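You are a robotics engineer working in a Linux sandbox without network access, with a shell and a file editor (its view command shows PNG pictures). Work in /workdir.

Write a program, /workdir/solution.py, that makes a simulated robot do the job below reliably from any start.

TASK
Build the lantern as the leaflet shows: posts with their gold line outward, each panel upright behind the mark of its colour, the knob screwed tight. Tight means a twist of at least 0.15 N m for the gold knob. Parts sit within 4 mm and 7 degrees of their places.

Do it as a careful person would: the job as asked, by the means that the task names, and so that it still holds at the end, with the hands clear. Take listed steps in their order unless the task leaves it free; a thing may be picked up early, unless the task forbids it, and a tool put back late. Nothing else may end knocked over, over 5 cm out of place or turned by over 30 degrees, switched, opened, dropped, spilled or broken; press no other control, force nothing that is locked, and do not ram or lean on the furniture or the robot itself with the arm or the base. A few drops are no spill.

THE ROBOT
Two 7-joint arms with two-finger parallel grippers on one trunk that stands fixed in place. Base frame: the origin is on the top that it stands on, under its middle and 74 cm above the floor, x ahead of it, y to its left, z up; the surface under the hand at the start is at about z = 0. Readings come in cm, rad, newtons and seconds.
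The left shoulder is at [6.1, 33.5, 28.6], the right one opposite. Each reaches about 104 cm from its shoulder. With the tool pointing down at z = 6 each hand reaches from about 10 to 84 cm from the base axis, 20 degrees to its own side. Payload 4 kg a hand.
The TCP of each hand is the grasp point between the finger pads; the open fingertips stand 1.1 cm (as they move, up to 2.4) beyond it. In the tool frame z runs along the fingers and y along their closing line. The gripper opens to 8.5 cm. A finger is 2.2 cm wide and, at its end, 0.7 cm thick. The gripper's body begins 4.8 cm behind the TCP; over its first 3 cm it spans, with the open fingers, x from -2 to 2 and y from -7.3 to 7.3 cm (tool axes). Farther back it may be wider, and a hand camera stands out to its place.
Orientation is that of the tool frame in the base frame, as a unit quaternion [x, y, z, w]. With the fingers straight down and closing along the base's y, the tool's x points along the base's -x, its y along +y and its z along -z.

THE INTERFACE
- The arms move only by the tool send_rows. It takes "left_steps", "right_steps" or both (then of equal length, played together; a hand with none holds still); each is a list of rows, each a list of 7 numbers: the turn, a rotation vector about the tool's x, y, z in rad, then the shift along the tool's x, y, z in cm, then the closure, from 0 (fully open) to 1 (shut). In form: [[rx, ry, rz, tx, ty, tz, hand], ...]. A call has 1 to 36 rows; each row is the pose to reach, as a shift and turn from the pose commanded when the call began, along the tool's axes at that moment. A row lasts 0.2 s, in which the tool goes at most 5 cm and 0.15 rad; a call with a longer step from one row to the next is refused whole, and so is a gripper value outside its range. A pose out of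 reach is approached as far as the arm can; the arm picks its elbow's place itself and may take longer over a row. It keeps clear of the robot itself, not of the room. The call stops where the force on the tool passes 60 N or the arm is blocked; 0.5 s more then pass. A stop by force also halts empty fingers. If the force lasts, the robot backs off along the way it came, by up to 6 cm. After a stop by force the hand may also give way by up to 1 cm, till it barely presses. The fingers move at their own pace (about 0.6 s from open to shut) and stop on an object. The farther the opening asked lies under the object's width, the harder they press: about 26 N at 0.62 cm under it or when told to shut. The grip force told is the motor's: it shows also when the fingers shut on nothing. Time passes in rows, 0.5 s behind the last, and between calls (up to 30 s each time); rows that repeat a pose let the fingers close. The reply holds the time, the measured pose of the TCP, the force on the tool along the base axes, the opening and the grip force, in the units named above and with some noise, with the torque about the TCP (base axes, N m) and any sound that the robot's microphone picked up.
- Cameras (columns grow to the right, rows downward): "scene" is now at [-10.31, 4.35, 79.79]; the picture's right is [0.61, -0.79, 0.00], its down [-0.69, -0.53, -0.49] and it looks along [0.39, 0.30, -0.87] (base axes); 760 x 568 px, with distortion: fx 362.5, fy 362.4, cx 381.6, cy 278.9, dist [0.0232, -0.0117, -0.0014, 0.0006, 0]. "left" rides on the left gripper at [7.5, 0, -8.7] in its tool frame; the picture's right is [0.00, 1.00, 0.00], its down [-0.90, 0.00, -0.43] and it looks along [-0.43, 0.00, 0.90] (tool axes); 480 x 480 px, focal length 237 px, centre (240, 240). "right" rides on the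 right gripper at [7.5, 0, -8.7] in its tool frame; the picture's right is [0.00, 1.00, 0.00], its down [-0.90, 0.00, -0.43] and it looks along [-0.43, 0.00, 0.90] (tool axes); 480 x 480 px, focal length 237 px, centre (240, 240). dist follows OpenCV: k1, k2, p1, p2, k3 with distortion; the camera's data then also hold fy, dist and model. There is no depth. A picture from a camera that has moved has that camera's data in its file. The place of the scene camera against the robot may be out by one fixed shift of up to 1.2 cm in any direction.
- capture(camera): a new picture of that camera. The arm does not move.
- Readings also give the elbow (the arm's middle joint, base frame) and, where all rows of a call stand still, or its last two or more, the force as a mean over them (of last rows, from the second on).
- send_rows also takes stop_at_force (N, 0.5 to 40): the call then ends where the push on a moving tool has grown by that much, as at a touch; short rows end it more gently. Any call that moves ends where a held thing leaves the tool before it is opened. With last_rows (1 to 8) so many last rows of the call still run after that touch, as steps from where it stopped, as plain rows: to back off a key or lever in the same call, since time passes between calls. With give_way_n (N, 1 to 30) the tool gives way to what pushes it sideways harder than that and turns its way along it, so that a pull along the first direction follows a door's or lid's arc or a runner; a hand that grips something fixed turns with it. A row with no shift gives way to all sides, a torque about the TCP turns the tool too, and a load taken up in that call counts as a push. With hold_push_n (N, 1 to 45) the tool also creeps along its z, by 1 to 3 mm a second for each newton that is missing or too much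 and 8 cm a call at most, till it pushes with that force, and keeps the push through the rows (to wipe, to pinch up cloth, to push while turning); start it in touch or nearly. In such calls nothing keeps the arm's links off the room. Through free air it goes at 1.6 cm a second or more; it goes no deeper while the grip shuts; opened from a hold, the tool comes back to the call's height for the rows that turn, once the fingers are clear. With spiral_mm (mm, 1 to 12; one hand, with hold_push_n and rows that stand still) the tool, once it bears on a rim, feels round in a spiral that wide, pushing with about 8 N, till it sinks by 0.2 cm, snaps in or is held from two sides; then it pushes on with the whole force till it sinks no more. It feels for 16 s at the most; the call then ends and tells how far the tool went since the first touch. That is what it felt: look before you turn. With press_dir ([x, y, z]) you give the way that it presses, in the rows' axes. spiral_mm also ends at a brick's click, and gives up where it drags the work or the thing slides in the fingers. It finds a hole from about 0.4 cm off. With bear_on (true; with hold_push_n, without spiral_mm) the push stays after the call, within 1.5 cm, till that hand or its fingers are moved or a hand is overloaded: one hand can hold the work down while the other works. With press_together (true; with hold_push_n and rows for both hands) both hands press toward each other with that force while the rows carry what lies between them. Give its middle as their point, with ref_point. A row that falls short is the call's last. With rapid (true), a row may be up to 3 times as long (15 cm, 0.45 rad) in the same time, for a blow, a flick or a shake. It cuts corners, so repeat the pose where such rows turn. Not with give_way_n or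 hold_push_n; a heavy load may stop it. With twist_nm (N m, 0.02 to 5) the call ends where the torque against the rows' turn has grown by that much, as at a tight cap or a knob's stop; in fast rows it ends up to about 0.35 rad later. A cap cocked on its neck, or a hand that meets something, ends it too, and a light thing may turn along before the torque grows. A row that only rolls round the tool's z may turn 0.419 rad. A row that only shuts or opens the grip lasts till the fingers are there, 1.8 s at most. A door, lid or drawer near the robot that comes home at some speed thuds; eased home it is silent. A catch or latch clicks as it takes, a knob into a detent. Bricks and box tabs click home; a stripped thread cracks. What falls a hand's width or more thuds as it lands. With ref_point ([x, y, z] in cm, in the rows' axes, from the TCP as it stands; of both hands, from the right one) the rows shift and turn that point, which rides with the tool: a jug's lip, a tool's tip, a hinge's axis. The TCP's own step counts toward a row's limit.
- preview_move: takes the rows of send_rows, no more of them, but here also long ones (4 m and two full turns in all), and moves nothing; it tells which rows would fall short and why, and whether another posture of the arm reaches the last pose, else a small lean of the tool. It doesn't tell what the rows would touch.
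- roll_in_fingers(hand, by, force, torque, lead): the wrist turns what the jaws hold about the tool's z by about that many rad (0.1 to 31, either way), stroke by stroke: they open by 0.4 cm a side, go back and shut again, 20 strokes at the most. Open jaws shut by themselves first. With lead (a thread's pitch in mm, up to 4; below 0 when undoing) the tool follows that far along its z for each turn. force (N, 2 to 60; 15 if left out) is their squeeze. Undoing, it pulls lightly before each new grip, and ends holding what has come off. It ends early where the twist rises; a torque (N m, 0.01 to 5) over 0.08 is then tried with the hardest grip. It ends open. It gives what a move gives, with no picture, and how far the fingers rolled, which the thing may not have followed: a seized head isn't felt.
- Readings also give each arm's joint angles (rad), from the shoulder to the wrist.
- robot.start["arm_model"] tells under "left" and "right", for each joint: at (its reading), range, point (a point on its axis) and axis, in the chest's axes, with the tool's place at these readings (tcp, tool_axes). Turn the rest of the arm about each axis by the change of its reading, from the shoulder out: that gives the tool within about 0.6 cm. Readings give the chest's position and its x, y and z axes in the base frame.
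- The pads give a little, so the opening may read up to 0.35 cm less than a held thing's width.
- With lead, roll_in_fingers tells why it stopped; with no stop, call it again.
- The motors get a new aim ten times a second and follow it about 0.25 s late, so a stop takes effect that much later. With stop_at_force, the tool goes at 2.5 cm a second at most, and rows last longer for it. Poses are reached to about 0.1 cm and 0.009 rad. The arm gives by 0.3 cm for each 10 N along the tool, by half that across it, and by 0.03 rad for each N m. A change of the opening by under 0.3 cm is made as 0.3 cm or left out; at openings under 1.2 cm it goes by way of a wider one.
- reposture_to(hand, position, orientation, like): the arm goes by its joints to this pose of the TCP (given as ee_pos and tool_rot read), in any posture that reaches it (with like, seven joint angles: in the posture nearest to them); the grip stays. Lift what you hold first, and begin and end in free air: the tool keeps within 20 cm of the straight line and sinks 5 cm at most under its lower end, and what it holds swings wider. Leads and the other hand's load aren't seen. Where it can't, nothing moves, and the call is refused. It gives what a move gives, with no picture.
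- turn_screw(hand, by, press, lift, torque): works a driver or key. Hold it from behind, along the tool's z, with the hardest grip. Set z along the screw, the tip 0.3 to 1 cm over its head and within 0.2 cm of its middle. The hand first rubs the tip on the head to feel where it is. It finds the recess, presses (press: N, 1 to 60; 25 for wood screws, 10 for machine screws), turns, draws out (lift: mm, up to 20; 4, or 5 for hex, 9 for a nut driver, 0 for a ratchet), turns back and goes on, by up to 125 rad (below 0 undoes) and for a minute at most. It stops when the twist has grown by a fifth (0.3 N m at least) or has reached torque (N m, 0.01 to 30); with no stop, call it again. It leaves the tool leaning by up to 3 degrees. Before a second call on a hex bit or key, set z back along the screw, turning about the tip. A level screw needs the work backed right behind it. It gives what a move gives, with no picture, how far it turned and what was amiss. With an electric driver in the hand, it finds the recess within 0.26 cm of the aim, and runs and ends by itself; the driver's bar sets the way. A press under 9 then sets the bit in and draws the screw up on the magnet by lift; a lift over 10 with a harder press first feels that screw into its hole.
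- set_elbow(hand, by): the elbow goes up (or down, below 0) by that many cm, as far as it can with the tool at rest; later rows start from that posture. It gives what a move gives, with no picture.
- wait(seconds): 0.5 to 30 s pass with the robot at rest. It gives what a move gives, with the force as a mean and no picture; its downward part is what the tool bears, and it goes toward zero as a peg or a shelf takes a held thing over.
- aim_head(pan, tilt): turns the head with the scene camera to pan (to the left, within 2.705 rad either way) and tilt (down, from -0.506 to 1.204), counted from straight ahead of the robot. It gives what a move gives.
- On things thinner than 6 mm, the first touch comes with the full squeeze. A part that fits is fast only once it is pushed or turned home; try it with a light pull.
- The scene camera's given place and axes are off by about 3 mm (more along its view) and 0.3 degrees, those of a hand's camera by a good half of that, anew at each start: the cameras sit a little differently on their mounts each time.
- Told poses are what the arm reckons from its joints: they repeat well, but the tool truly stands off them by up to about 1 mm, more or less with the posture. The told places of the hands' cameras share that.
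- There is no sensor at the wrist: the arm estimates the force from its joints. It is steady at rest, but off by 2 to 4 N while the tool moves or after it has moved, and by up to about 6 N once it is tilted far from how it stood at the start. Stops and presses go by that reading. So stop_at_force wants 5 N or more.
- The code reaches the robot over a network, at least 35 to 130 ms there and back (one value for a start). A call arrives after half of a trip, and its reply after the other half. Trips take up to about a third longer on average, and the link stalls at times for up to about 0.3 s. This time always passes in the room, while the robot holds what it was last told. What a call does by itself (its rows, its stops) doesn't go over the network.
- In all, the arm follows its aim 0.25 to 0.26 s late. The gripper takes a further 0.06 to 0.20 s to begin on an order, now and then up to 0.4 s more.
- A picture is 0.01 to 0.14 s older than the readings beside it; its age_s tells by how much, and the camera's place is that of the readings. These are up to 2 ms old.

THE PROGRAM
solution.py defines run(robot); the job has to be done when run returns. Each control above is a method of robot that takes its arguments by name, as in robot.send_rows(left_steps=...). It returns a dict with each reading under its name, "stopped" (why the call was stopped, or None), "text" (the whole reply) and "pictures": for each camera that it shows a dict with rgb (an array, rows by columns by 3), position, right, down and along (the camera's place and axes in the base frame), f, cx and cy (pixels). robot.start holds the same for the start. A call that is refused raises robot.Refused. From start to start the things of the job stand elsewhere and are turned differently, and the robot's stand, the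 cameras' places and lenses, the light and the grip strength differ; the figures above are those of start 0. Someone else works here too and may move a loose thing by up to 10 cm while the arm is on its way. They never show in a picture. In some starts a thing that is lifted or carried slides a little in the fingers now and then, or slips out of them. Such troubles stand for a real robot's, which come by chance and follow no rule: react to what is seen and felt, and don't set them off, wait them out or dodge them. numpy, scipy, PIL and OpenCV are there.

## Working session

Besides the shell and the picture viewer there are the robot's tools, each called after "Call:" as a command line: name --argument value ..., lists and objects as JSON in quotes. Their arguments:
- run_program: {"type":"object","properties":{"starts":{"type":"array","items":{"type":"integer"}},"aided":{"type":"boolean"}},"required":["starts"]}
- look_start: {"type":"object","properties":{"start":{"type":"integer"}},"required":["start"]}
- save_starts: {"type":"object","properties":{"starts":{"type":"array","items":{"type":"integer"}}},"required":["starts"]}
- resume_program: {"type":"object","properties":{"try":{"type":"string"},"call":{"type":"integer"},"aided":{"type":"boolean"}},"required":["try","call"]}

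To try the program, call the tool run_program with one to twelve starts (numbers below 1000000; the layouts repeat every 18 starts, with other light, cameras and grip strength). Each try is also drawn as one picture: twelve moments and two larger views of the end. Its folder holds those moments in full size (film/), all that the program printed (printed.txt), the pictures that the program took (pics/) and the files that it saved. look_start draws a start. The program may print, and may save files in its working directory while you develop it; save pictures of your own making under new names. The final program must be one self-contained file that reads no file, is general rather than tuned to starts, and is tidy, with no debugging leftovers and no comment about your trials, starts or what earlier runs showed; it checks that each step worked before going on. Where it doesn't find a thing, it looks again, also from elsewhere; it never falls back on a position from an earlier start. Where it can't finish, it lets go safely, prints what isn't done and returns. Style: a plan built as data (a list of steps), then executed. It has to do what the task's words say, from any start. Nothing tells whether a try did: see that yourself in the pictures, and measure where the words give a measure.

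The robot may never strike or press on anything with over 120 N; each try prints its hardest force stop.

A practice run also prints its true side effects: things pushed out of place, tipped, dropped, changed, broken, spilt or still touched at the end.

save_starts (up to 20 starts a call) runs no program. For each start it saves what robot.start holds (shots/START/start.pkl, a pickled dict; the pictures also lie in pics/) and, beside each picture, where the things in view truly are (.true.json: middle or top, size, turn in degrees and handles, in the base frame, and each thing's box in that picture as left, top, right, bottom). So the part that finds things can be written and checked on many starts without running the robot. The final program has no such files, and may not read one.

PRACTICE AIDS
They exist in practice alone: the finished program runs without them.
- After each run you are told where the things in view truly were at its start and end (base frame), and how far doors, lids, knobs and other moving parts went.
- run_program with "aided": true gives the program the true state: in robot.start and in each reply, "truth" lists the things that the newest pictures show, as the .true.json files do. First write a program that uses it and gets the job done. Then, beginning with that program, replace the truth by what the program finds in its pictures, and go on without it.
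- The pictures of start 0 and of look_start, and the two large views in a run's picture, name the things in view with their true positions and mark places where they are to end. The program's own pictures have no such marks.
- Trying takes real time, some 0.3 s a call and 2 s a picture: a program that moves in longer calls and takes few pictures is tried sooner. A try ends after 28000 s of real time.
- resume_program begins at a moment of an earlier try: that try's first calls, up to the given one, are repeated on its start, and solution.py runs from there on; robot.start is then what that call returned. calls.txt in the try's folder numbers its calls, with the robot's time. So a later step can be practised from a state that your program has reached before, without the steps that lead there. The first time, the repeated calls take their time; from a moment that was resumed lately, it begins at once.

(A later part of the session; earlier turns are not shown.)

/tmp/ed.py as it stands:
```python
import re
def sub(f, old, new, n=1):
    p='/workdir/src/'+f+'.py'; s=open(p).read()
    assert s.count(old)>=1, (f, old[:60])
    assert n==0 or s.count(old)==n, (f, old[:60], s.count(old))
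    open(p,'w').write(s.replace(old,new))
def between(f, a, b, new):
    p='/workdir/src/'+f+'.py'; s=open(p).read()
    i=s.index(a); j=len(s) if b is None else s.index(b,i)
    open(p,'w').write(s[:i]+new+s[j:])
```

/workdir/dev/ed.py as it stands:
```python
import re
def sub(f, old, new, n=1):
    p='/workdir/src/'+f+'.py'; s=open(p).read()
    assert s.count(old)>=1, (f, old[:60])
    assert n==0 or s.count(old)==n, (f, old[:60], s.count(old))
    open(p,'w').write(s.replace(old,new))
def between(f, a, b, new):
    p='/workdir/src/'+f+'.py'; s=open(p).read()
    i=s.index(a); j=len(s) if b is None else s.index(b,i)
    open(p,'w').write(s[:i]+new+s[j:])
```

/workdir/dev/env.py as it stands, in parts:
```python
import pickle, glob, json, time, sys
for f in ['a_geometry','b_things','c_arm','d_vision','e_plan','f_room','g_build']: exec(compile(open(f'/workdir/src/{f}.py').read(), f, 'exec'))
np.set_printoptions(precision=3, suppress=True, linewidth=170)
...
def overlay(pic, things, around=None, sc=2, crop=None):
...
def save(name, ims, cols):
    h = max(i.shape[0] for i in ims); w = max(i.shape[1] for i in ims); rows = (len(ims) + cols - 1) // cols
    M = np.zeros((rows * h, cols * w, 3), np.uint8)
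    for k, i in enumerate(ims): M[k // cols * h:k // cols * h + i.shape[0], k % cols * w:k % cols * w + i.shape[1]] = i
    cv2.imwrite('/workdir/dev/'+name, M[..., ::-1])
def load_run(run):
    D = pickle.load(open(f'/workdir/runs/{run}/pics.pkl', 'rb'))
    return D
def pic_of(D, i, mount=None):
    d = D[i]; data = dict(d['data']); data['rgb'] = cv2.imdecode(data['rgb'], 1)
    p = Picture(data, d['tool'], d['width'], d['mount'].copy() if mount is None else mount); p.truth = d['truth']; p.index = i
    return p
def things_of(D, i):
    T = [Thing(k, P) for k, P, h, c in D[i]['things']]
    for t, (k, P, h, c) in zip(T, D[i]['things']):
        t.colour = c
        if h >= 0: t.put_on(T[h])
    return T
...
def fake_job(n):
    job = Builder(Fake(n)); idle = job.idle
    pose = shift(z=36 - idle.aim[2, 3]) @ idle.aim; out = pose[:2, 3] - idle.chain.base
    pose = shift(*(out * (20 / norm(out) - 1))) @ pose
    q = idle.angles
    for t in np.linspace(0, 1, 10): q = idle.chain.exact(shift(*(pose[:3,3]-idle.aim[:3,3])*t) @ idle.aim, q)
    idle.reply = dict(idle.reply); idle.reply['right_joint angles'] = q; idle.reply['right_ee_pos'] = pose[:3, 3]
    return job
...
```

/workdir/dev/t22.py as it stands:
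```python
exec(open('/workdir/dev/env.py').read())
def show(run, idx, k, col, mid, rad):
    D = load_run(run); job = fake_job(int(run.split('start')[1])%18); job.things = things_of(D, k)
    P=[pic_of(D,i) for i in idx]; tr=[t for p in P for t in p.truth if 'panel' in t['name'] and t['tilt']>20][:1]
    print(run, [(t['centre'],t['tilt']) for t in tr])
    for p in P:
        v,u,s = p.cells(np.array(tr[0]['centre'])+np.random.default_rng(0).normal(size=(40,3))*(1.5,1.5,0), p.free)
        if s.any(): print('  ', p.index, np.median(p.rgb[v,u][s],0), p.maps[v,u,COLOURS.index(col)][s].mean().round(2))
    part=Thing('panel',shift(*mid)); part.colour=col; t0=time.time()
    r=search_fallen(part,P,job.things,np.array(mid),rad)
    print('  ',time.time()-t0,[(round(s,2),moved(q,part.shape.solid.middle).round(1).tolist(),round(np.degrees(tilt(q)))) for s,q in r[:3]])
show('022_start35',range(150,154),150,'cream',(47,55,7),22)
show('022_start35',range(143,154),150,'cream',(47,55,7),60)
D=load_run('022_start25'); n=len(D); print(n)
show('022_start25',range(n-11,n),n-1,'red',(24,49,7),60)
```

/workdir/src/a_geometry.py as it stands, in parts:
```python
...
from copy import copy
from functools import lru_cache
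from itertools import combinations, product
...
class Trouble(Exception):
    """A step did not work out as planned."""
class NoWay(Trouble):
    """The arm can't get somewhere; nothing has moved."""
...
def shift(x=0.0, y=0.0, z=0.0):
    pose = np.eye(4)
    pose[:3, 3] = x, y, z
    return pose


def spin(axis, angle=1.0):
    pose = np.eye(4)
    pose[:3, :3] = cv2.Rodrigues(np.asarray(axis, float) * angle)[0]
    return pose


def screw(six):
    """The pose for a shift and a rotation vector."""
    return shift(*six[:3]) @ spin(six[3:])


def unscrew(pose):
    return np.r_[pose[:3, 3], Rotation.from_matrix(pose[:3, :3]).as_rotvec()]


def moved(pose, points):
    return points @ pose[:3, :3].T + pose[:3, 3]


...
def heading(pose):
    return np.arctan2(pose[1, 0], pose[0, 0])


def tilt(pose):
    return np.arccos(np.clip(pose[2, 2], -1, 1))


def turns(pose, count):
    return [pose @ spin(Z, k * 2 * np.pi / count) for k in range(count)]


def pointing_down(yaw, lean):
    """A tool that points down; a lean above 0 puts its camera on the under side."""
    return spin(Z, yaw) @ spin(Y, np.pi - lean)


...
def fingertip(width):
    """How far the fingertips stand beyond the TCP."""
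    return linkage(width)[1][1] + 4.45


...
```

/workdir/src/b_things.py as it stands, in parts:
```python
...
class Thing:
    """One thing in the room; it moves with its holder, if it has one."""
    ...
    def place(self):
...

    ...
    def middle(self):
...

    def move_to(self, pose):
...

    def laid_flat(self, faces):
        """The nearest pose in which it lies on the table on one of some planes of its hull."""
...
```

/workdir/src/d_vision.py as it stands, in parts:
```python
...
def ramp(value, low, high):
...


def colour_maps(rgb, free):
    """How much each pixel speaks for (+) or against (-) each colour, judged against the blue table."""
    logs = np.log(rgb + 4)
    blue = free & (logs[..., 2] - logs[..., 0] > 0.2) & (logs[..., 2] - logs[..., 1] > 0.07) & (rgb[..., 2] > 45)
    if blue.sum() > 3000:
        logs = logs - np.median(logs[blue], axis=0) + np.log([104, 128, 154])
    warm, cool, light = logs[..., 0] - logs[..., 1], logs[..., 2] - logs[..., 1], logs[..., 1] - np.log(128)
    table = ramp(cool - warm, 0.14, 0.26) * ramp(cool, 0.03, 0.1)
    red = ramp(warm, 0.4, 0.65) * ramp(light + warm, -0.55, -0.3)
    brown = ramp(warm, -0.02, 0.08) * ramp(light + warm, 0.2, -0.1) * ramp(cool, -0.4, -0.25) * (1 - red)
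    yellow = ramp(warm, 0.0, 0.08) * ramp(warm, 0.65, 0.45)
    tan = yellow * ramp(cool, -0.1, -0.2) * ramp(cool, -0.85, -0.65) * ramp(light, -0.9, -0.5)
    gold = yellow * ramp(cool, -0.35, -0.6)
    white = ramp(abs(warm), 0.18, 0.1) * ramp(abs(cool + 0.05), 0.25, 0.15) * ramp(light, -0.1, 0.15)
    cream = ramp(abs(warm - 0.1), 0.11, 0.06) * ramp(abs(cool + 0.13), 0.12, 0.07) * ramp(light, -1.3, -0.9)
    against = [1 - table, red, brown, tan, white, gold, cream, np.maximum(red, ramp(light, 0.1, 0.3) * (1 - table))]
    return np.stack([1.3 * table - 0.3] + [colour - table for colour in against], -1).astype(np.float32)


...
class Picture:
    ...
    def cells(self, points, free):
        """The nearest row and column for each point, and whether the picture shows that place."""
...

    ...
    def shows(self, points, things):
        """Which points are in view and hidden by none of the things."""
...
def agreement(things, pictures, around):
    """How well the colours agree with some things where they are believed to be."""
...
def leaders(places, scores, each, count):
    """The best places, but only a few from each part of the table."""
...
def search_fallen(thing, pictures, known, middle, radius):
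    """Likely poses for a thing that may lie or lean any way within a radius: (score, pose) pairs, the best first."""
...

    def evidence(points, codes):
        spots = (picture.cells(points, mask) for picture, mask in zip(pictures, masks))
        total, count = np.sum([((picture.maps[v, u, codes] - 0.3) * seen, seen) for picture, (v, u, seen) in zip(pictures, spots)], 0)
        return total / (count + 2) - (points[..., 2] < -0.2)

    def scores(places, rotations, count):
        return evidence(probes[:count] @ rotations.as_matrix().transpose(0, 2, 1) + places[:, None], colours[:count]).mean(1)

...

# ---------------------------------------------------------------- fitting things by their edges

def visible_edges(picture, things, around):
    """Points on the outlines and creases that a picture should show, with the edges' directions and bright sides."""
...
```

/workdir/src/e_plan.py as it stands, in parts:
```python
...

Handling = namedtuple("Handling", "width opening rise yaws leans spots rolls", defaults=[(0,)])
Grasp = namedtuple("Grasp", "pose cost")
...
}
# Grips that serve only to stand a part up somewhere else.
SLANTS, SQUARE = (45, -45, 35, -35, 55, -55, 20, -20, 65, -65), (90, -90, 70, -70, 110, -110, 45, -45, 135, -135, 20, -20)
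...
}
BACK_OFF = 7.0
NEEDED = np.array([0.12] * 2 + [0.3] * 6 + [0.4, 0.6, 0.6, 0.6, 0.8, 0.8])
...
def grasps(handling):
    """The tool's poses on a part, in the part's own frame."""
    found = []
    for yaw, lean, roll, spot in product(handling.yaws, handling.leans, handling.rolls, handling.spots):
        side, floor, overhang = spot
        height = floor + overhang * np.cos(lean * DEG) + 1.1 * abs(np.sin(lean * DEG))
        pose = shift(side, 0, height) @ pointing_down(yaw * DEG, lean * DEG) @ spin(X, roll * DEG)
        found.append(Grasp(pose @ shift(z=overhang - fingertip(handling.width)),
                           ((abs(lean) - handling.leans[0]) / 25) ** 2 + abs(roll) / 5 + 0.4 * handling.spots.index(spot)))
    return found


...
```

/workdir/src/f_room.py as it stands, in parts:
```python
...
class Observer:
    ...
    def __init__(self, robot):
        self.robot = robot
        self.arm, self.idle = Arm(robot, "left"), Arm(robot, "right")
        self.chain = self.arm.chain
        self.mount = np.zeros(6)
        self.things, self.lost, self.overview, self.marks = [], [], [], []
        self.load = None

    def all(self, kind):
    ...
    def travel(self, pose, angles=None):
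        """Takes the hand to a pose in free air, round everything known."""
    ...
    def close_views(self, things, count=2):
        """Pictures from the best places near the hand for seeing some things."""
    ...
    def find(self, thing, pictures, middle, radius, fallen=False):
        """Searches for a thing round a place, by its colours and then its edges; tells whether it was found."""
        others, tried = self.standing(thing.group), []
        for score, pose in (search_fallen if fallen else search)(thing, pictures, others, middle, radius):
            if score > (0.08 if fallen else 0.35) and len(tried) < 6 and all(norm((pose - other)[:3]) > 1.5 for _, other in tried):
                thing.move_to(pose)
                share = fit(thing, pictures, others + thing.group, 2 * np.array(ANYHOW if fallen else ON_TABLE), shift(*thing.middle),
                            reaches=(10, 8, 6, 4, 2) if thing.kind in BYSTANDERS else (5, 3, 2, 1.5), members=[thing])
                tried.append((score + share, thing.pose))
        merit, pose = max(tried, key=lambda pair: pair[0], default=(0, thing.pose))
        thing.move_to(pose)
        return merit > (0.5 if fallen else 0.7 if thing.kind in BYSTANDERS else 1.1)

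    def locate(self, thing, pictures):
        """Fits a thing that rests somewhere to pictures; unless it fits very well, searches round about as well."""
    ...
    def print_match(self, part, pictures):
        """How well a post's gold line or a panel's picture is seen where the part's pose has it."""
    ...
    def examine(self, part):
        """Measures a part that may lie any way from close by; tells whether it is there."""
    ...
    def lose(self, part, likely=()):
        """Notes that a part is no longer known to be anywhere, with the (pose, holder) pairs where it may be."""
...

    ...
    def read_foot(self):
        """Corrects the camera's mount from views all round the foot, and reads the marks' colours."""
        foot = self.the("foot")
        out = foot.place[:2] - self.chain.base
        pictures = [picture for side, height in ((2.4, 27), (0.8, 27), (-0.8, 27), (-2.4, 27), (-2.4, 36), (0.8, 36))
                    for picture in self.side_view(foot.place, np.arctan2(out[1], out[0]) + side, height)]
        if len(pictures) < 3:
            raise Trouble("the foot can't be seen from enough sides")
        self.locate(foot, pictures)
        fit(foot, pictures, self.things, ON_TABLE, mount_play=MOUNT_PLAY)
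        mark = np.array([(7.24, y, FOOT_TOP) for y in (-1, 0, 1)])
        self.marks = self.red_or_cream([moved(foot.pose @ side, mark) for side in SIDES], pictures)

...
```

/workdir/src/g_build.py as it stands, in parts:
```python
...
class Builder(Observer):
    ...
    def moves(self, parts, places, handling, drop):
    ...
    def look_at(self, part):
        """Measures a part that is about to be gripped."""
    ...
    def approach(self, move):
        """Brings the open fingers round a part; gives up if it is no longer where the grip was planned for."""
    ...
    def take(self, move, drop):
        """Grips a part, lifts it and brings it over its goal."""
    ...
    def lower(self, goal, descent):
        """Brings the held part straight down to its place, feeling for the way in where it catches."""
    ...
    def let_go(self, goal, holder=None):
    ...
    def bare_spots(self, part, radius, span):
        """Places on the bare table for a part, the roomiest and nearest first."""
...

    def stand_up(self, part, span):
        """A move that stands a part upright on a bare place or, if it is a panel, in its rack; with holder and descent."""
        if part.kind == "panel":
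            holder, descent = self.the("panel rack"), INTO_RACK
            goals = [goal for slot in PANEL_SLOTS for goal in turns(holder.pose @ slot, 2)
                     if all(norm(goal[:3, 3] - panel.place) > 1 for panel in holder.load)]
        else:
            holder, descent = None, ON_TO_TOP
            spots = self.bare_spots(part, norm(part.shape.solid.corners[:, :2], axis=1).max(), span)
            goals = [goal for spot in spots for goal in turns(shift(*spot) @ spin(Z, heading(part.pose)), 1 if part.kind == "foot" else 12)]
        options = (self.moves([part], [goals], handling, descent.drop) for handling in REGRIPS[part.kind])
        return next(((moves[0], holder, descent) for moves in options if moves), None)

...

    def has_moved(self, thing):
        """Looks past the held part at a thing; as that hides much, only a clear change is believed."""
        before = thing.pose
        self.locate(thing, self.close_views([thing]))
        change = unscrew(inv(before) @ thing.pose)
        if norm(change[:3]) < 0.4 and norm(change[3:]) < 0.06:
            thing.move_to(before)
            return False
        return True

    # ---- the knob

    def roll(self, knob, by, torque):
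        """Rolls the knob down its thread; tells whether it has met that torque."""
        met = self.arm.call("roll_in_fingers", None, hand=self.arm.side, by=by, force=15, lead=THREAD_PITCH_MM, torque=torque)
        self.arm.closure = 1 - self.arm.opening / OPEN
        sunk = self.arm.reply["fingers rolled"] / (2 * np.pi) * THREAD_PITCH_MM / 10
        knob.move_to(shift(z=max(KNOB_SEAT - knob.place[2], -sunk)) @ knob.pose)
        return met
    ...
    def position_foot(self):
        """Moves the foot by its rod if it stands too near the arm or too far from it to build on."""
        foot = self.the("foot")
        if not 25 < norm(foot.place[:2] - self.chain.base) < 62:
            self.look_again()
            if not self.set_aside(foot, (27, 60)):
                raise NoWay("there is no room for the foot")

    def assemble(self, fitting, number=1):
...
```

View /workdir/dev/o.png

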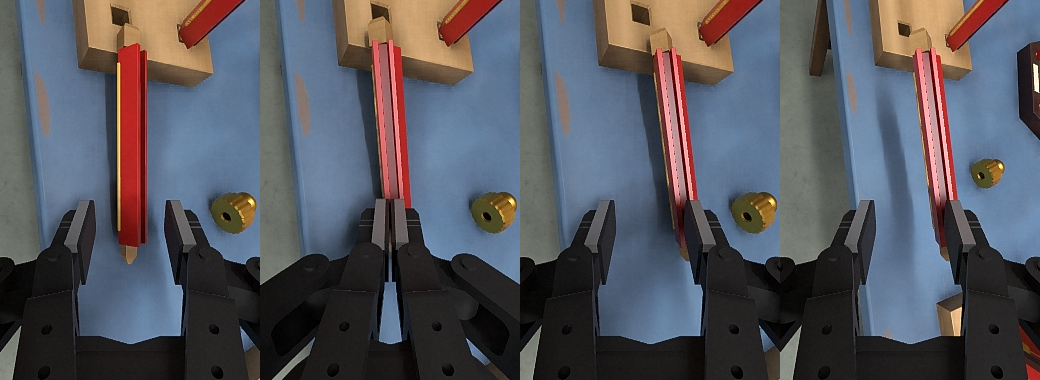

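```bash
cd /workdir/dev; cat > e1.py <<'E'
exec(open('/workdir/dev/ed.py').read())
between('e_plan', 'Handling = namedtuple', 'Grasp = ', '''Handling = namedtuple("Handling", "width opening rise yaws leans spots rolls lying", defaults=[(0,), False])
''')
between('e_plan', '# Grips that serve only to stand a part up', 'BACK_OFF = ', '''# Grips that serve only to put a part somewhere else. For a lying part a spot is that of the pads'
# deepest corner: sideways, along the part's axis, and beyond that axis.
SLANTS, SQUARE = (45, -45, 35, -35, 55, -55, 65, -65), (90, -90, 70, -70, 110, -110, 45, -45, 135, -135)
REGRIPS = {
    "foot": [Handling(0.6, 3.0, 1.5, range(0, 360, 30), (0, -15, 15, -30, 30), ((0, 15.5, 1.0),))],
    "lamp": [Handling(3.85, 5.2, 3.0, range(0, 360, 15), (*LEANS, -48, -56, -62), ((0, 1.3, 1.0),)),
             Handling(3.1, 4.1, 3.0, range(0, 360, 5), (0, *range(-16, -32, -2)), ((0, 3.1, 0.5),), (0, 8, -8, 16, -16))],
    "post": [Handling(1.95, 3.8, 6.0, range(0, 360, 30), SLANTS, tuple(product([-0.1], (9.0, 7.0), (0.75, 0.36))), lying=True)],
    "panel": [Handling(6.2, 7.2, 12.5, (90, 270), (*SLANTS, *LEANS), ((0, 8.5, 1.0),)),
              Handling(6.2, 7.2, 6.0, (90, 270), SLANTS, ((0, 8.5, 0.07), (0, 6.5, 0.07)), lying=True)],
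    "crown": [HANDLING["crown"]],
    "roof": [HANDLING["roof"]],
    "knob": [Handling(2.75, 4.6, 4.0, range(0, 360, 18), (20, -20, 45, -45), ((0, 0.22, 0.45),))],
}
# Grips that serve only to lay a fallen part down in a better way.
FLAT_GRIPS = {
    "lamp": Handling(3.85, 5.2, 4.0, range(0, 360, 15), SQUARE, ((0, 1.4, 1.0),), lying=True),
    "post": Handling(1.95, 3.8, 6.0, range(0, 360, 30), SQUARE, tuple(product([-0.1], (6.8, 9.6, 4.0), (0.75, 0.36))), lying=True),
    "panel": Handling(6.2, 7.2, 6.0, (90, 270), SQUARE, tuple(product([0], (5.4, 7.5, 3.3, 9.3, 1.5), (0.07,))), lying=True),
    "knob": Handling(2.75, 4.6, 4.0, range(0, 360, 18), SQUARE, ((0, 0.8, 0.9),), lying=True),
}
''')
between('e_plan', '        side, floor, overhang = spot', '    return found', '''        (side, along, depth), slant, tip = spot, lean * DEG, fingertip(handling.width)
        if handling.lying:
            pose = (shift(side, 0, along) @ spin(Z, yaw * DEG) @ shift(depth * np.sign(lean)) @ pointing_down(0, slant)
                    @ shift(1.1 * np.sign(lean * (90 - abs(lean))), 0, -tip))
        else:
            pose = (shift(side, 0, along + depth * np.cos(slant) + 1.1 * abs(np.sin(slant))) @ pointing_down(yaw * DEG, slant)
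                    @ spin(X, roll * DEG) @ shift(z=depth - tip))
        found.append(Grasp(pose, ((abs(lean) - handling.leans[0]) / 25) ** 2 + abs(roll) / 5 + 0.4 * handling.spots.index(spot)))
''')
between('g_build', '    def stand_up(', '    def has_moved', '''    def standing_places(self, part, span):
        """Where a part may be stood for a new grip, each place a list of poses: a bare spot or, for a panel, a slot."""
        if part.kind == "panel":
            rack = self.the("panel rack")
            return [turns(rack.pose @ slot, 2) for slot in PANEL_SLOTS
                    if all(norm((rack.pose @ slot)[:3, 3] - panel.place) > 1 for panel in rack.load)]
        spots = self.bare_spots(part, norm(part.shape.solid.corners[:, :2], axis=1).max(), span)
        return [turns(shift(*spot) @ spin(Z, heading(part.pose)), 1 if part.kind == "foot" else 12) for spot in spots]

    def beds(self, part):
        """Poses in which a part may be laid for a new grip; a panel goes on the post rack, its top jutting out."""
        solid, planes = part.shape.solid, part.shape.hull.planes
        if part.kind == "panel":
            flat = shift(-PANEL_HEIGHT / 2 - 1.8, 0, POST_RACK[2] + 0.2) @ spin(Y, np.pi / 2) @ spin(Z, np.pi / 2)
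            return [bed for k, side in enumerate(turns(self.the("post rack").pose, 4))
                    for bed in turns(side @ shift(POST_RACK[k % 2] / 2) @ flat, 2)]
        if part.kind not in FLAT_GRIPS or tilt(part.pose) < 0.3:
            return []
        flat = part.laid_flat(planes[abs(planes[:, 2]) < 0.01])
        flat = spin(Z, -np.arctan2(flat[1, 2], flat[0, 2])) @ shift(*-moved(flat, solid.middle)[:2]) @ flat
        return [side @ flat for spot in self.bare_spots(part, solid.radius + 2, (40, 56))[:2] for side in turns(shift(*spot), 6)]

    def regrip(self, part, onward, span):
        """The first of one or two moves after which onward finds a move for the part; with holder and descent."""
        holder, descent = (self.the("panel rack"), INTO_RACK) if part.kind == "panel" else (None, ON_TO_TOP)

        def first(goals, handlings, drop):
            return next((moves[0] for moves in (self.moves([part], [goals], handling, drop) for handling in handlings) if moves), None)

        def leads_on(pose, test):
            before, part.pose = part.pose, pose
            found, part.pose = test(), before
            return found

        def stand_up():
            return first(upright, REGRIPS[part.kind], descent.drop)

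        upright = [pose for place in self.standing_places(part, span) if leads_on(place[0], onward) for pose in place]
        if move := stand_up():
            return move, holder, descent
        for test in (onward, stand_up):
            if beds := [bed for bed in self.beds(part) if leads_on(bed, test)]:
                if move := first(beds, (*REGRIPS[part.kind], FLAT_GRIPS[part.kind]), ON_TO_TOP.drop):
                    return move, None, ON_TO_TOP
        return None

    def set_aside(self, part, onward, span=(32, 55)):
        """Brings a part one move nearer to where it can be gripped well; tells whether there is such a move."""
        for _ in range(3):
            if not (plan := self.regrip(part, onward, span)):
                return False
            move, holder, descent = plan
            if self.approach(move):
                self.take(move, descent.drop)
                self.lower(move.goal, descent)
                self.let_go(move.goal, holder)
                if holder or not part.shape.likenesses[1:]:
                    self.look_at(part)
                elif not self.examine(part):
                    self.lose(part)
                    raise Trouble(f"the {part.kind} did not stay where it was put")
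                return True
        raise Trouble(f"the {part.kind} keeps moving")

    def bring(self, fitting):
        """Takes the next loose part of a kind, a fallen one first, down into a free seat; gives the seat's pose."""
        foot, descent = self.the("foot"), fitting.descent
        parts = [part for part in self.all(fitting.kind) if part.holder is not foot and part.colour == fitting.colour]
        taken = [inv(foot.pose) @ part.pose for part in foot.load if part.kind == fitting.kind]
        seats = [poses for poses, mark in zip(fitting.seats, self.marks)
                 if fitting.colour in (None, mark) and all(norm((poses[0] - pose)[:3, 3]) > 2 for pose in taken)]

        def moves_for(*some):
            places = [[shift(z=descent.fall) @ foot.pose @ pose for pose in poses] for poses in seats]
            return self.moves(some, places, HANDLING[fitting.kind], descent.drop)

        for _ in range(7):
            for some in ([part for part in parts if tilt(part.pose) > 0.3], [part for part in parts if tilt(part.pose) <= 0.3]):
                if (moves := moves_for(*some)) or any(self.set_aside(part, partial(moves_for, part)) for part in some):
                    break
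            else:
                self.lose(parts[0], [(parts[0].pose, parts[0].holder)])
                raise Trouble(f"no grip takes the {fitting.kind} off its place")
            if moves and self.approach(moves[0]):
                goal = inv(foot.pose) @ moves[0].goal
                self.take(moves[0], descent.drop)
                if self.foot_has_moved():
                    self.travel(shift(z=descent.drop) @ foot.pose @ goal @ moves[0].grasp)
                    self.foot_has_moved()
                self.lower(foot.pose @ goal, descent)
                return shift(z=-descent.fall) @ foot.pose @ goal
        raise Trouble(f"the {fitting.kind} can't be taken up")

''')
between('g_build', '    def has_moved', '    # ---- the knob', '''    def foot_has_moved(self):
        """Looks past the held part at the foot; as that hides much, a small change is only partly believed."""
        foot = self.the("foot")
        self.locate(foot, self.close_views([foot]))
        change = unscrew(inv(self.foot_pose) @ foot.pose)
        clear = norm(change[:3]) > 0.35 or norm(change[3:]) > 0.05
        self.foot_pose = self.foot_pose @ screw(change * (1 if clear else 0.2))
        foot.move_to(self.foot_pose)
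        return clear

''')
sub('g_build', '''            if not self.set_aside(foot, (27, 60)):
                raise NoWay("there is no room for the foot")
''', '''            if not self.set_aside(foot, lambda: True, (27, 60)):
                raise NoWay("there is no room for the foot")
            self.read_foot()
''')
sub('f_room', '''mount_play=MOUNT_PLAY)
''', '''mount_play=MOUNT_PLAY)
        self.foot_pose = foot.pose
''')
sub('f_room', "        self.load = None\n", "        self.load = self.foot_pose = None\n")
sub('a_geometry', 'import lru_cache', 'import lru_cache, partial')
between('d_vision', '    cream = ramp(', '    against = ', '''    cream = ramp(abs(warm - 0.22), 0.28, 0.2) * ramp(abs(cool + 0.12), 0.17, 0.1) * ramp(light, -0.9, -0.3)
''')
between('d_vision', '    def scores(places, rotations, count):', '\n\n# ---------------------------------------------------------------- fitting', '''    def scores(places, count):
        points = probes[:count] @ Rotation.from_rotvec(places[:, 3:]).as_matrix().transpose(0, 2, 1) + places[:, None, :3]
        return evidence(points, colours[:count]).mean(1)

    axis = np.arange(-radius, radius, 0.9)
    grid = np.stack(np.meshgrid(axis + middle[0], axis + middle[1], np.arange(0.5, 16, 0.9)), -1).reshape(-1, 3)
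    places = np.repeat(leaders(grid, evidence(grid, main), 100, 500), 120, axis=0)
    places = np.c_[places, Rotation.random(len(places), random_state=0).as_rotvec()]
    for count, keep, spread in ((12, 600, 1.2), (25, 400, 1.0), (40, 200, 0.8), (40, 100, 0.6), (60, 60, 0.5),
                                (60, 40, 0.4), (120, 30, 0.3), (120, 30, 0.2), (120, 30, 0.1)):
        places = leaders(places, scores(places, count), keep // 3, keep)
        for _ in range(2):
            trials = places + rng.normal(size=(12, *places.shape)) * spread * np.repeat((1, 1.5 / solid.radius), 3)
            trials[0] = places
            places = trials[scores(trials.reshape(-1, 6), count).reshape(12, -1).argmax(0), np.arange(len(places))]
    found = [(score, screw(place) @ shift(*-solid.middle)) for score, place in zip(scores(places, None), places)]
    return sorted(found, key=lambda pair: -pair[0])
''')
sub('d_vision', 'return total / (count + 2) -', 'return total / (count + 3) -')
E
python e1.py; python t22.py; cat t16.py | head -30
```

```text
022_start35 [([41.9, 53.7, 1.8], 101)]
   150 [252.685 238.885 222.716] 0.8
   151 [252.931 240.273 213.125] 0.79
   152 [253.117 235.306 230.492] 0.4
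   153 [244.303 221.969 208.44 ] 0.89
   0.7650051116943359 [(np.float32(0.3), [42.3, 53.0, 2.4], 99), (np.float32(0.3), [42.2, 52.8, 2.3], 85), (np.float32(0.3), [43.1, 53.2, 2.3], 82)]
022_start35 [([41.9, 53.7, 1.8], 101)]
   143 [250.846 229.675 214.687] 0.89
   144 [252.98  243.812 233.446] 0.6
   145 [253.484 239.634 227.203] 0.82
   146 [252.926 237.751 224.185] 0.73
   147 [252.548 230.149 217.946] 0.77
   148 [246.793 217.617 206.781] 0.58
   150 [252.685 238.885 222.716] 0.8
   151 [252.931 240.273 213.125] 0.79
   152 [253.117 235.306 230.492] 0.4
   153 [244.303 221.969 208.44 ] 0.89
   1.9284965991973877 [(np.float32(0.42), [42.3, 53.1, 2.8], 87), (np.float32(0.41), [42.4, 53.1, 2.6], 90), (np.float32(0.41), [42.1, 53.1, 2.7], 92)]
226
022_start25 [([34.3, 40.7, 0.6], 92)]
   215 [213.087  94.244  71.751] 0.67
   216 [216.208  83.241  69.288] 0.64
   218 [147.356  54.161  38.919] 0.76
   219 [224.782  96.213  58.059] 0.73
   220 [210.27   88.526  55.272] 0.75
   221 [188.227  75.862  61.604] 0.69
   2.273796319961548 [(np.float32(0.37), [33.1, 42.5, 1.9], 90), (np.float32(0.37), [32.8, 42.3, 2.0], 91), (np.float32(0.37), [33.1, 42.4, 1.9], 91)]
exec(open('/workdir/dev/env.py').read())
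ims=[]
for run in ('021_start16','020_start12','021_start1'):
    D=load_run(run); L=open(glob.glob(f'/workdir/runs/{run}/log.txt')[0]).read().split('\n')
    k=[i for i,l in enumerate(L) if 'is lost' in l][0]; c=[int(l.split('#')[1].split()[0]) for l in L[:k] if l.startswith('FIND_LOST')][-1]
    idx=[i for i,d in enumerate(D) if d['call']>c][:3]; job=fake_job(0); job.things=things_of(D,idx[0]); P=[pic_of(D,i) for i in idx]
    part=Thing('post',np.eye(4)); last=D[idx[0]]['tool'][:3,3]
    t0=time.time(); r=search_fallen(part,P,job.things,last,22); print(run,idx,'%.1fs'%(time.time()-t0),[round(s,2) for s,_ in r[:30:5]])
    part.move_to(r[0][1]); print('  colour',part.middle,np.degrees(tilt(part.pose)))
    ok=job.find(part,P,last,22,True); print('  find',ok,part.middle,np.degrees(tilt(part.pose)),'%.1fs'%(time.time()-t0))
    job.views_round=lambda *a:P; ok=job.examine(part); print('  exam',ok,part.middle,np.degrees(tilt(part.pose)),'%.1fs'%(time.time()-t0))
    print('  truth',[(t['centre'],t['tilt']) for t in P[0].truth if t['name'].endswith('post') and t['tilt']>3])
    ims+=[overlay(p,[part],job.things+[part],sc=3,crop=(part.middle,65)) for p in P]
save('o.png',ims,3)
```

```bash
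cd /workdir/dev; cat > t16.py <<'E'
exec(open('/workdir/dev/env.py').read())
ims=[]; C=[]
for run in ('021_start16','020_start12','021_start1'):
    D=load_run(run); L=open(glob.glob(f'/workdir/runs/{run}/log.txt')[0]).read().split('\n')
    k=[i for i,l in enumerate(L) if 'is lost' in l][0]; c=[int(l.split('#')[1].split()[0]) for l in L[:k] if l.startswith('FIND_LOST')][-1]
    idx=[i for i,d in enumerate(D) if d['call']>c][:3]; C.append((run,idx,'post',None,D[idx[0]]['tool'][:3,3],22))
C+=[('022_start29',range(62,66),'post',None,(41,69,5),22),('022_start29',range(55,62),'post',None,(41,69,5),60),('022_start35',range(150,154),'panel','cream',(47,55,7),22),('022_start35',range(143,150),'panel','cream',(47,55,7),60),
    ('022_start25',range(132,136),'panel','red',(50,45,7),22),('022_start25',range(215,222),'panel','red',(24,49,7),60)]
for run,idx,kind,col,last,rad in C:
    D=load_run(run); job=fake_job(0); job.things=things_of(D,idx[0]); P=[pic_of(D,i) for i in idx]; last=np.array(last,float)
    part=Thing(kind,np.eye(4)); part.colour=col
    tr=[(t['centre'],t['tilt']) for p in P for t in p.truth if t['name'].endswith(kind) and t['tilt']>8][:1] or [((0,0,0),0)]
    e=lambda:'%s %.0f'%((part.middle-tr[0][0]).round(1),np.degrees(tilt(part.pose)))
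    t0=time.time(); r=search_fallen(part,P,job.things,last,rad); part.move_to(r[0][1]); o=[run,tr[0][1],'col %.2f'%r[0][0],e()]
    ok=job.find(part,P,last,rad,True); o+=['find',ok,e()]
    job.views_round=lambda *a:P; ok=job.examine(part); print(*o,'exam',ok,e(),'%.2f'%job.print_match(part,P),'%.1fs'%(time.time()-t0))
    p=max(P,key=lambda p:p.shows(moved(part.pose,part.shape.skin),job.things).mean()/norm(p.pose[:3,3]-part.middle))
    ims+=[overlay(p,[part],job.things+[part],sc=3,crop=(part.middle,55))]
save('o.png',ims,5)
E
python t16.py
```

```text
021_start16 91 col 0.33 [ 0.2 -0.2  0.2] 91 find True [-0.2 -0.1  0.2] 90 exam True [-0.1 -0.1  0.1] 91 0.25 3.5s
020_start12 90 col 0.33 [-0.3 -0.1  0.1] 94 find True [-0.1 -0.  -0.2] 90 exam True [-0.1  0.1 -0. ] 90 0.37 2.9s
021_start1 13 col 0.16 [ 7.8 30.1  0.2] 44 find False [ 7.9 29.   1. ] 137 exam False [ 7.7 28.8  0.8] 138 0.25 2.3s
022_start29 98 col 0.38 [0.3 0.2 0.4] 77 find True [-0.1 -0.1  0.1] 82 exam True [-0.   0.   0.1] 98 0.30 4.7s
022_start29 98 col 0.42 [ 0.2  0.1 -0. ] 95 find True [-0.   0.1 -0.2] 99 exam True [-0.1  0.1 -0.1] 99 0.25 6.5s
022_start35 101 col 0.30 [ 0.4 -0.7  0.6] 99 find True [ 0.1 -0.6  0.3] 95 exam False [ 0.  -0.5 -0.2] 96 0.07 2.6s
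022_start35 101 col 0.38 [0.6 0.1 2. ] 152 find True [-0.  -0.4  1.3] 127 exam False [ 0.1 -0.2  0.9] 130 0.19 4.7s
022_start25 92 col 0.31 [-0.7  1.6  1.2] 105 find True [0.4 1.7 2.4] 85 exam False [0.2 1.5 2.6] 92 0.43 2.9s
022_start25 92 col 0.37 [-1.3  1.5  1.3] 89 find True [-1.1  1.7  2.3] 85 exam False [-1.1  1.9  2.9] 95 0.25 4.9s
```

View /workdir/dev/o.png

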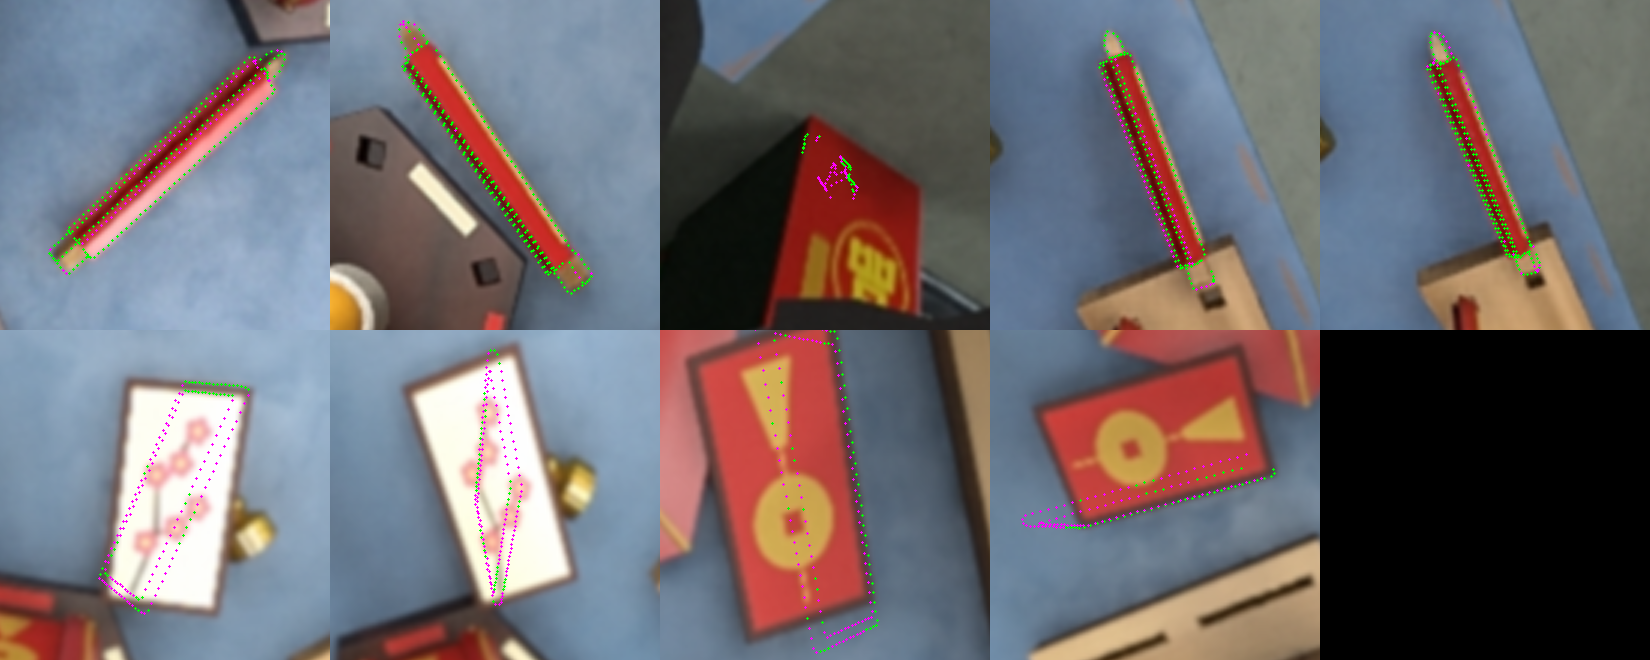

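```bash
cd /workdir/dev; cat > e1.py <<'E'
exec(open('/workdir/dev/ed.py').read())
between('d_vision', '    def evidence(points, codes):', '    axis = np.arange(-radius, radius, 0.9)', '''    def evidence(points, codes, normals=None):
        total, count = 0, 0
        for picture, mask in zip(pictures, masks):
            v, u, seen = picture.cells(points, mask)
            sight = points - picture.pose[:3, 3]
            facing = 1 if normals is None else abs(np.einsum("ijk,ijk->ij", normals, sight)) / norm(sight, axis=2)
            total, count = total + (picture.maps[v, u, codes] - 0.25) * seen * facing, count + seen
        return total / (count + 3) - (points[..., 2] < -0.2)

    def scores(places, count):
        axes = Rotation.from_rotvec(places[:, 3:]).as_matrix().transpose(0, 2, 1)
        return evidence(probes[:count] @ axes + places[:, None, :3], colours[:count], thing.shape.normals[few[:count]] @ axes).mean(1)

''')
sub('f_room','score > (0.08 if fallen','score > (0.04 if fallen')
sub('f_room','reaches=(10, 8, 6, 4, 2) if thing.kind in BYSTANDERS else','reaches=(10, 8, 6, 4, 2) if thing.kind in (*BYSTANDERS, "panel") else')
E
python e1.py; python t16.py
```

```text
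021_start16 91 col 0.20 [ 0.2 -0.   0.2] 93 find True [-0.1 -0.1 -0.1] 90 exam True [-0.1 -0.   0.1] 91 0.25 4.1s
020_start12 90 col 0.19 [-0.3 -0.1  0. ] 96 find True [-0.2 -0.  -0.2] 91 exam True [-0.1  0.1 -0. ] 90 0.38 4.4s
021_start1 13 col 0.08 [ 6.5 31.9 -1.2] 61 find False [ 6.3 32.1 -1.3] 57 exam False [ 6.4 31.7 -1.8] 135 0.25 3.7s
022_start29 98 col 0.21 [0.4 0.2 0.1] 82 find True [-0.  0.  0.] 98 exam True [-0.   0.   0.1] 98 0.30 4.2s
022_start29 98 col 0.24 [0.1 0.  0.6] 72 find True [-0.   0.1 -0.1] 100 exam True [-0.1  0.1 -0.1] 99 0.25 10.0s
022_start35 101 col 0.23 [ 0.8 -0.6 -0.2] 82 find True [ 0.1 -0.1  0.1] 100 exam True [ 0.1 -0.1  0.1] 100 0.26 5.1s
022_start35 101 col 0.28 [ 0.9 -0.4 -0.3] 104 find True [ 0.1 -0.   0. ] 102 exam True [ 0.1 -0.   0. ] 102 0.25 6.7s
022_start25 92 col 0.19 [-0.7 -0.4  0.5] 89 find True [0.  0.1 0.1] 92 exam True [0.  0.1 0.1] 92 0.79 3.7s
022_start25 92 col 0.24 [-0.9  0.1  0.3] 89 find True [ 0.  -0.1  0. ] 88 exam True [ 0.  -0.1  0. ] 92 0.78 5.5s
```

```bash
cd /workdir/dev; cat > t19.py <<'E'
exec(open('/workdir/dev/env.py').read())
run='021_start1'
D=load_run(run); L=open(glob.glob(f'/workdir/runs/{run}/log.txt')[0]).read().split('\n')
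k=[i for i,l in enumerate(L) if 'is lost' in l][0]; c=[int(l.split('#')[1].split()[0]) for l in L[:k] if l.startswith('FIND_LOST')][-1]
print('\n'.join(l[:170] for l in L[:k] if 'left the tool' in l))
idx=[i for i,d in enumerate(D) if d['call']>c][:3]; T=things_of(D,idx[0]); P=[pic_of(D,i) for i in idx]
tr=[t for p in P for t in p.truth if t['name'].endswith('post') and t['tilt']>8][0]; print(tr, D[idx[0]]['tool'][:3,3])
save('o.png',[overlay(p,[t for t in T if t.kind=='post'],T,sc=3,crop=(np.array(tr['centre']),75)) for p in P],3)
E
python t19.py
```

```text
   #86 send t199 [54.06 75.70 28.78] e [-0.04 -0.01 0.01] F [-2 1 -2] w 0.0 stopped in row 8 (left hand): the held thing left the tool; the commanded pose is now the meas
{'name': 'lantern post', 'centre': [53.4, 75.1, 7.7], 'size': [1.6, 2.2, 13.6], 'yaw': 126.0, 'tilt': 13, 'foot_top_z': [0.9, 14.6]} [53.73 75.66 29.96]
```

View /workdir/dev/o.png

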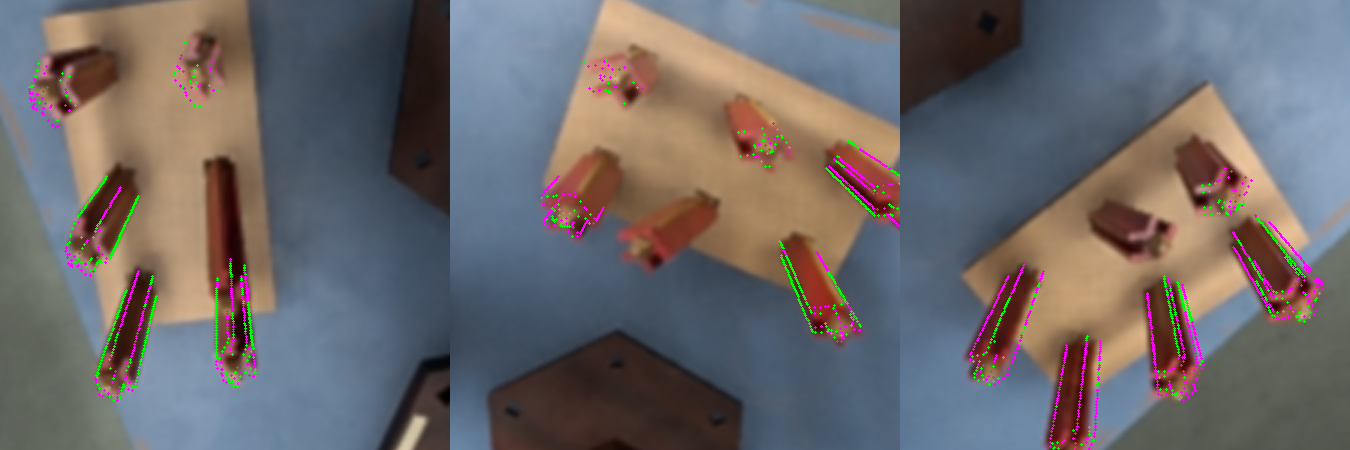

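```bash
cd /workdir/dev; cat > t25.py <<'E'
exec(open('/workdir/dev/env.py').read())
import re
for run in sys.argv[1:]:
    D=load_run(run); job=fake_job(0); log=open(f'/workdir/runs/{run}/log.txt').read(); out=[]
    for m in re.finditer(r'CHECK_SEATED #\d+ (\w+)\n(?:  .*\n)*?  fit \1 \[(\d+), (\d+)\]',log):
        kind,i,j=m[1],int(m[2]),int(m[3]); idx=[k for k in range(j-2,j+1) if D[k]['load'] is None and D[j]['call']-D[k]['call']<=5]
        job.things=things_of(D,idx[0]); P=[pic_of(D,k) for k in idx]
        if kind=='post': continue
        prev=next(D[k]['load'] for k in range(idx[0],0,-1) if D[k]['load'] is not None); part=job.things[prev]
        job.locate(part.holder,P); seat=part.pose
        s=fit(part,P,job.things,(0.1,0.1,0.3,0.02,0.02,0.03)); miss=unscrew(inv(seat)@part.pose); part.move_to(seat)
        out.append('%s %.2f a%.2f m%.2f/%.0f'%(kind[:2],s,agreement([part],P,job.things),norm(miss[:3]),np.degrees(norm(miss[3:]))))
    print(run,' | '.join(out))
E
python t25.py 022_start18 022_start23 022_start25 022_start35
```

```text
022_start18 la 0.85 a0.37 m0.04/0 | pa 0.69 a0.60 m0.22/1
022_start23 la 0.90 a0.44 m0.08/0 | pa 0.47 a0.55 m0.08/1 | pa 0.70 a0.27 m0.12/1 | pa 0.75 a0.58 m0.15/1 | pa 0.86 a0.41 m0.11/0 | pa 0.65 a0.73 m0.10/0 | pa 0.66 a0.70 m0.15/1 | cr 0.93 a0.90 m0.13/0 | ro 0.86 a0.84 m0.00/0 | kn 0.68 a0.81 m0.14/0
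022_start25 la 0.86 a0.44 m0.07/1 | pa 0.25 a-0.07 m0.05/1 | pa 0.76 a0.37 m0.14/1 | pa 0.73 a0.58 m0.08/1 | pa 0.75 a0.51 m0.09/0 | pa 0.80 a0.73 m0.12/1
022_start35 la 0.91 a0.55 m0.04/0 | pa 0.56 a0.61 m0.12/1 | pa 0.56 a0.63 m0.22/1 | pa 0.35 a0.26 m0.24/1 | pa 0.64 a0.79 m0.08/0 | pa 0.14 a0.31 m0.08/1
```

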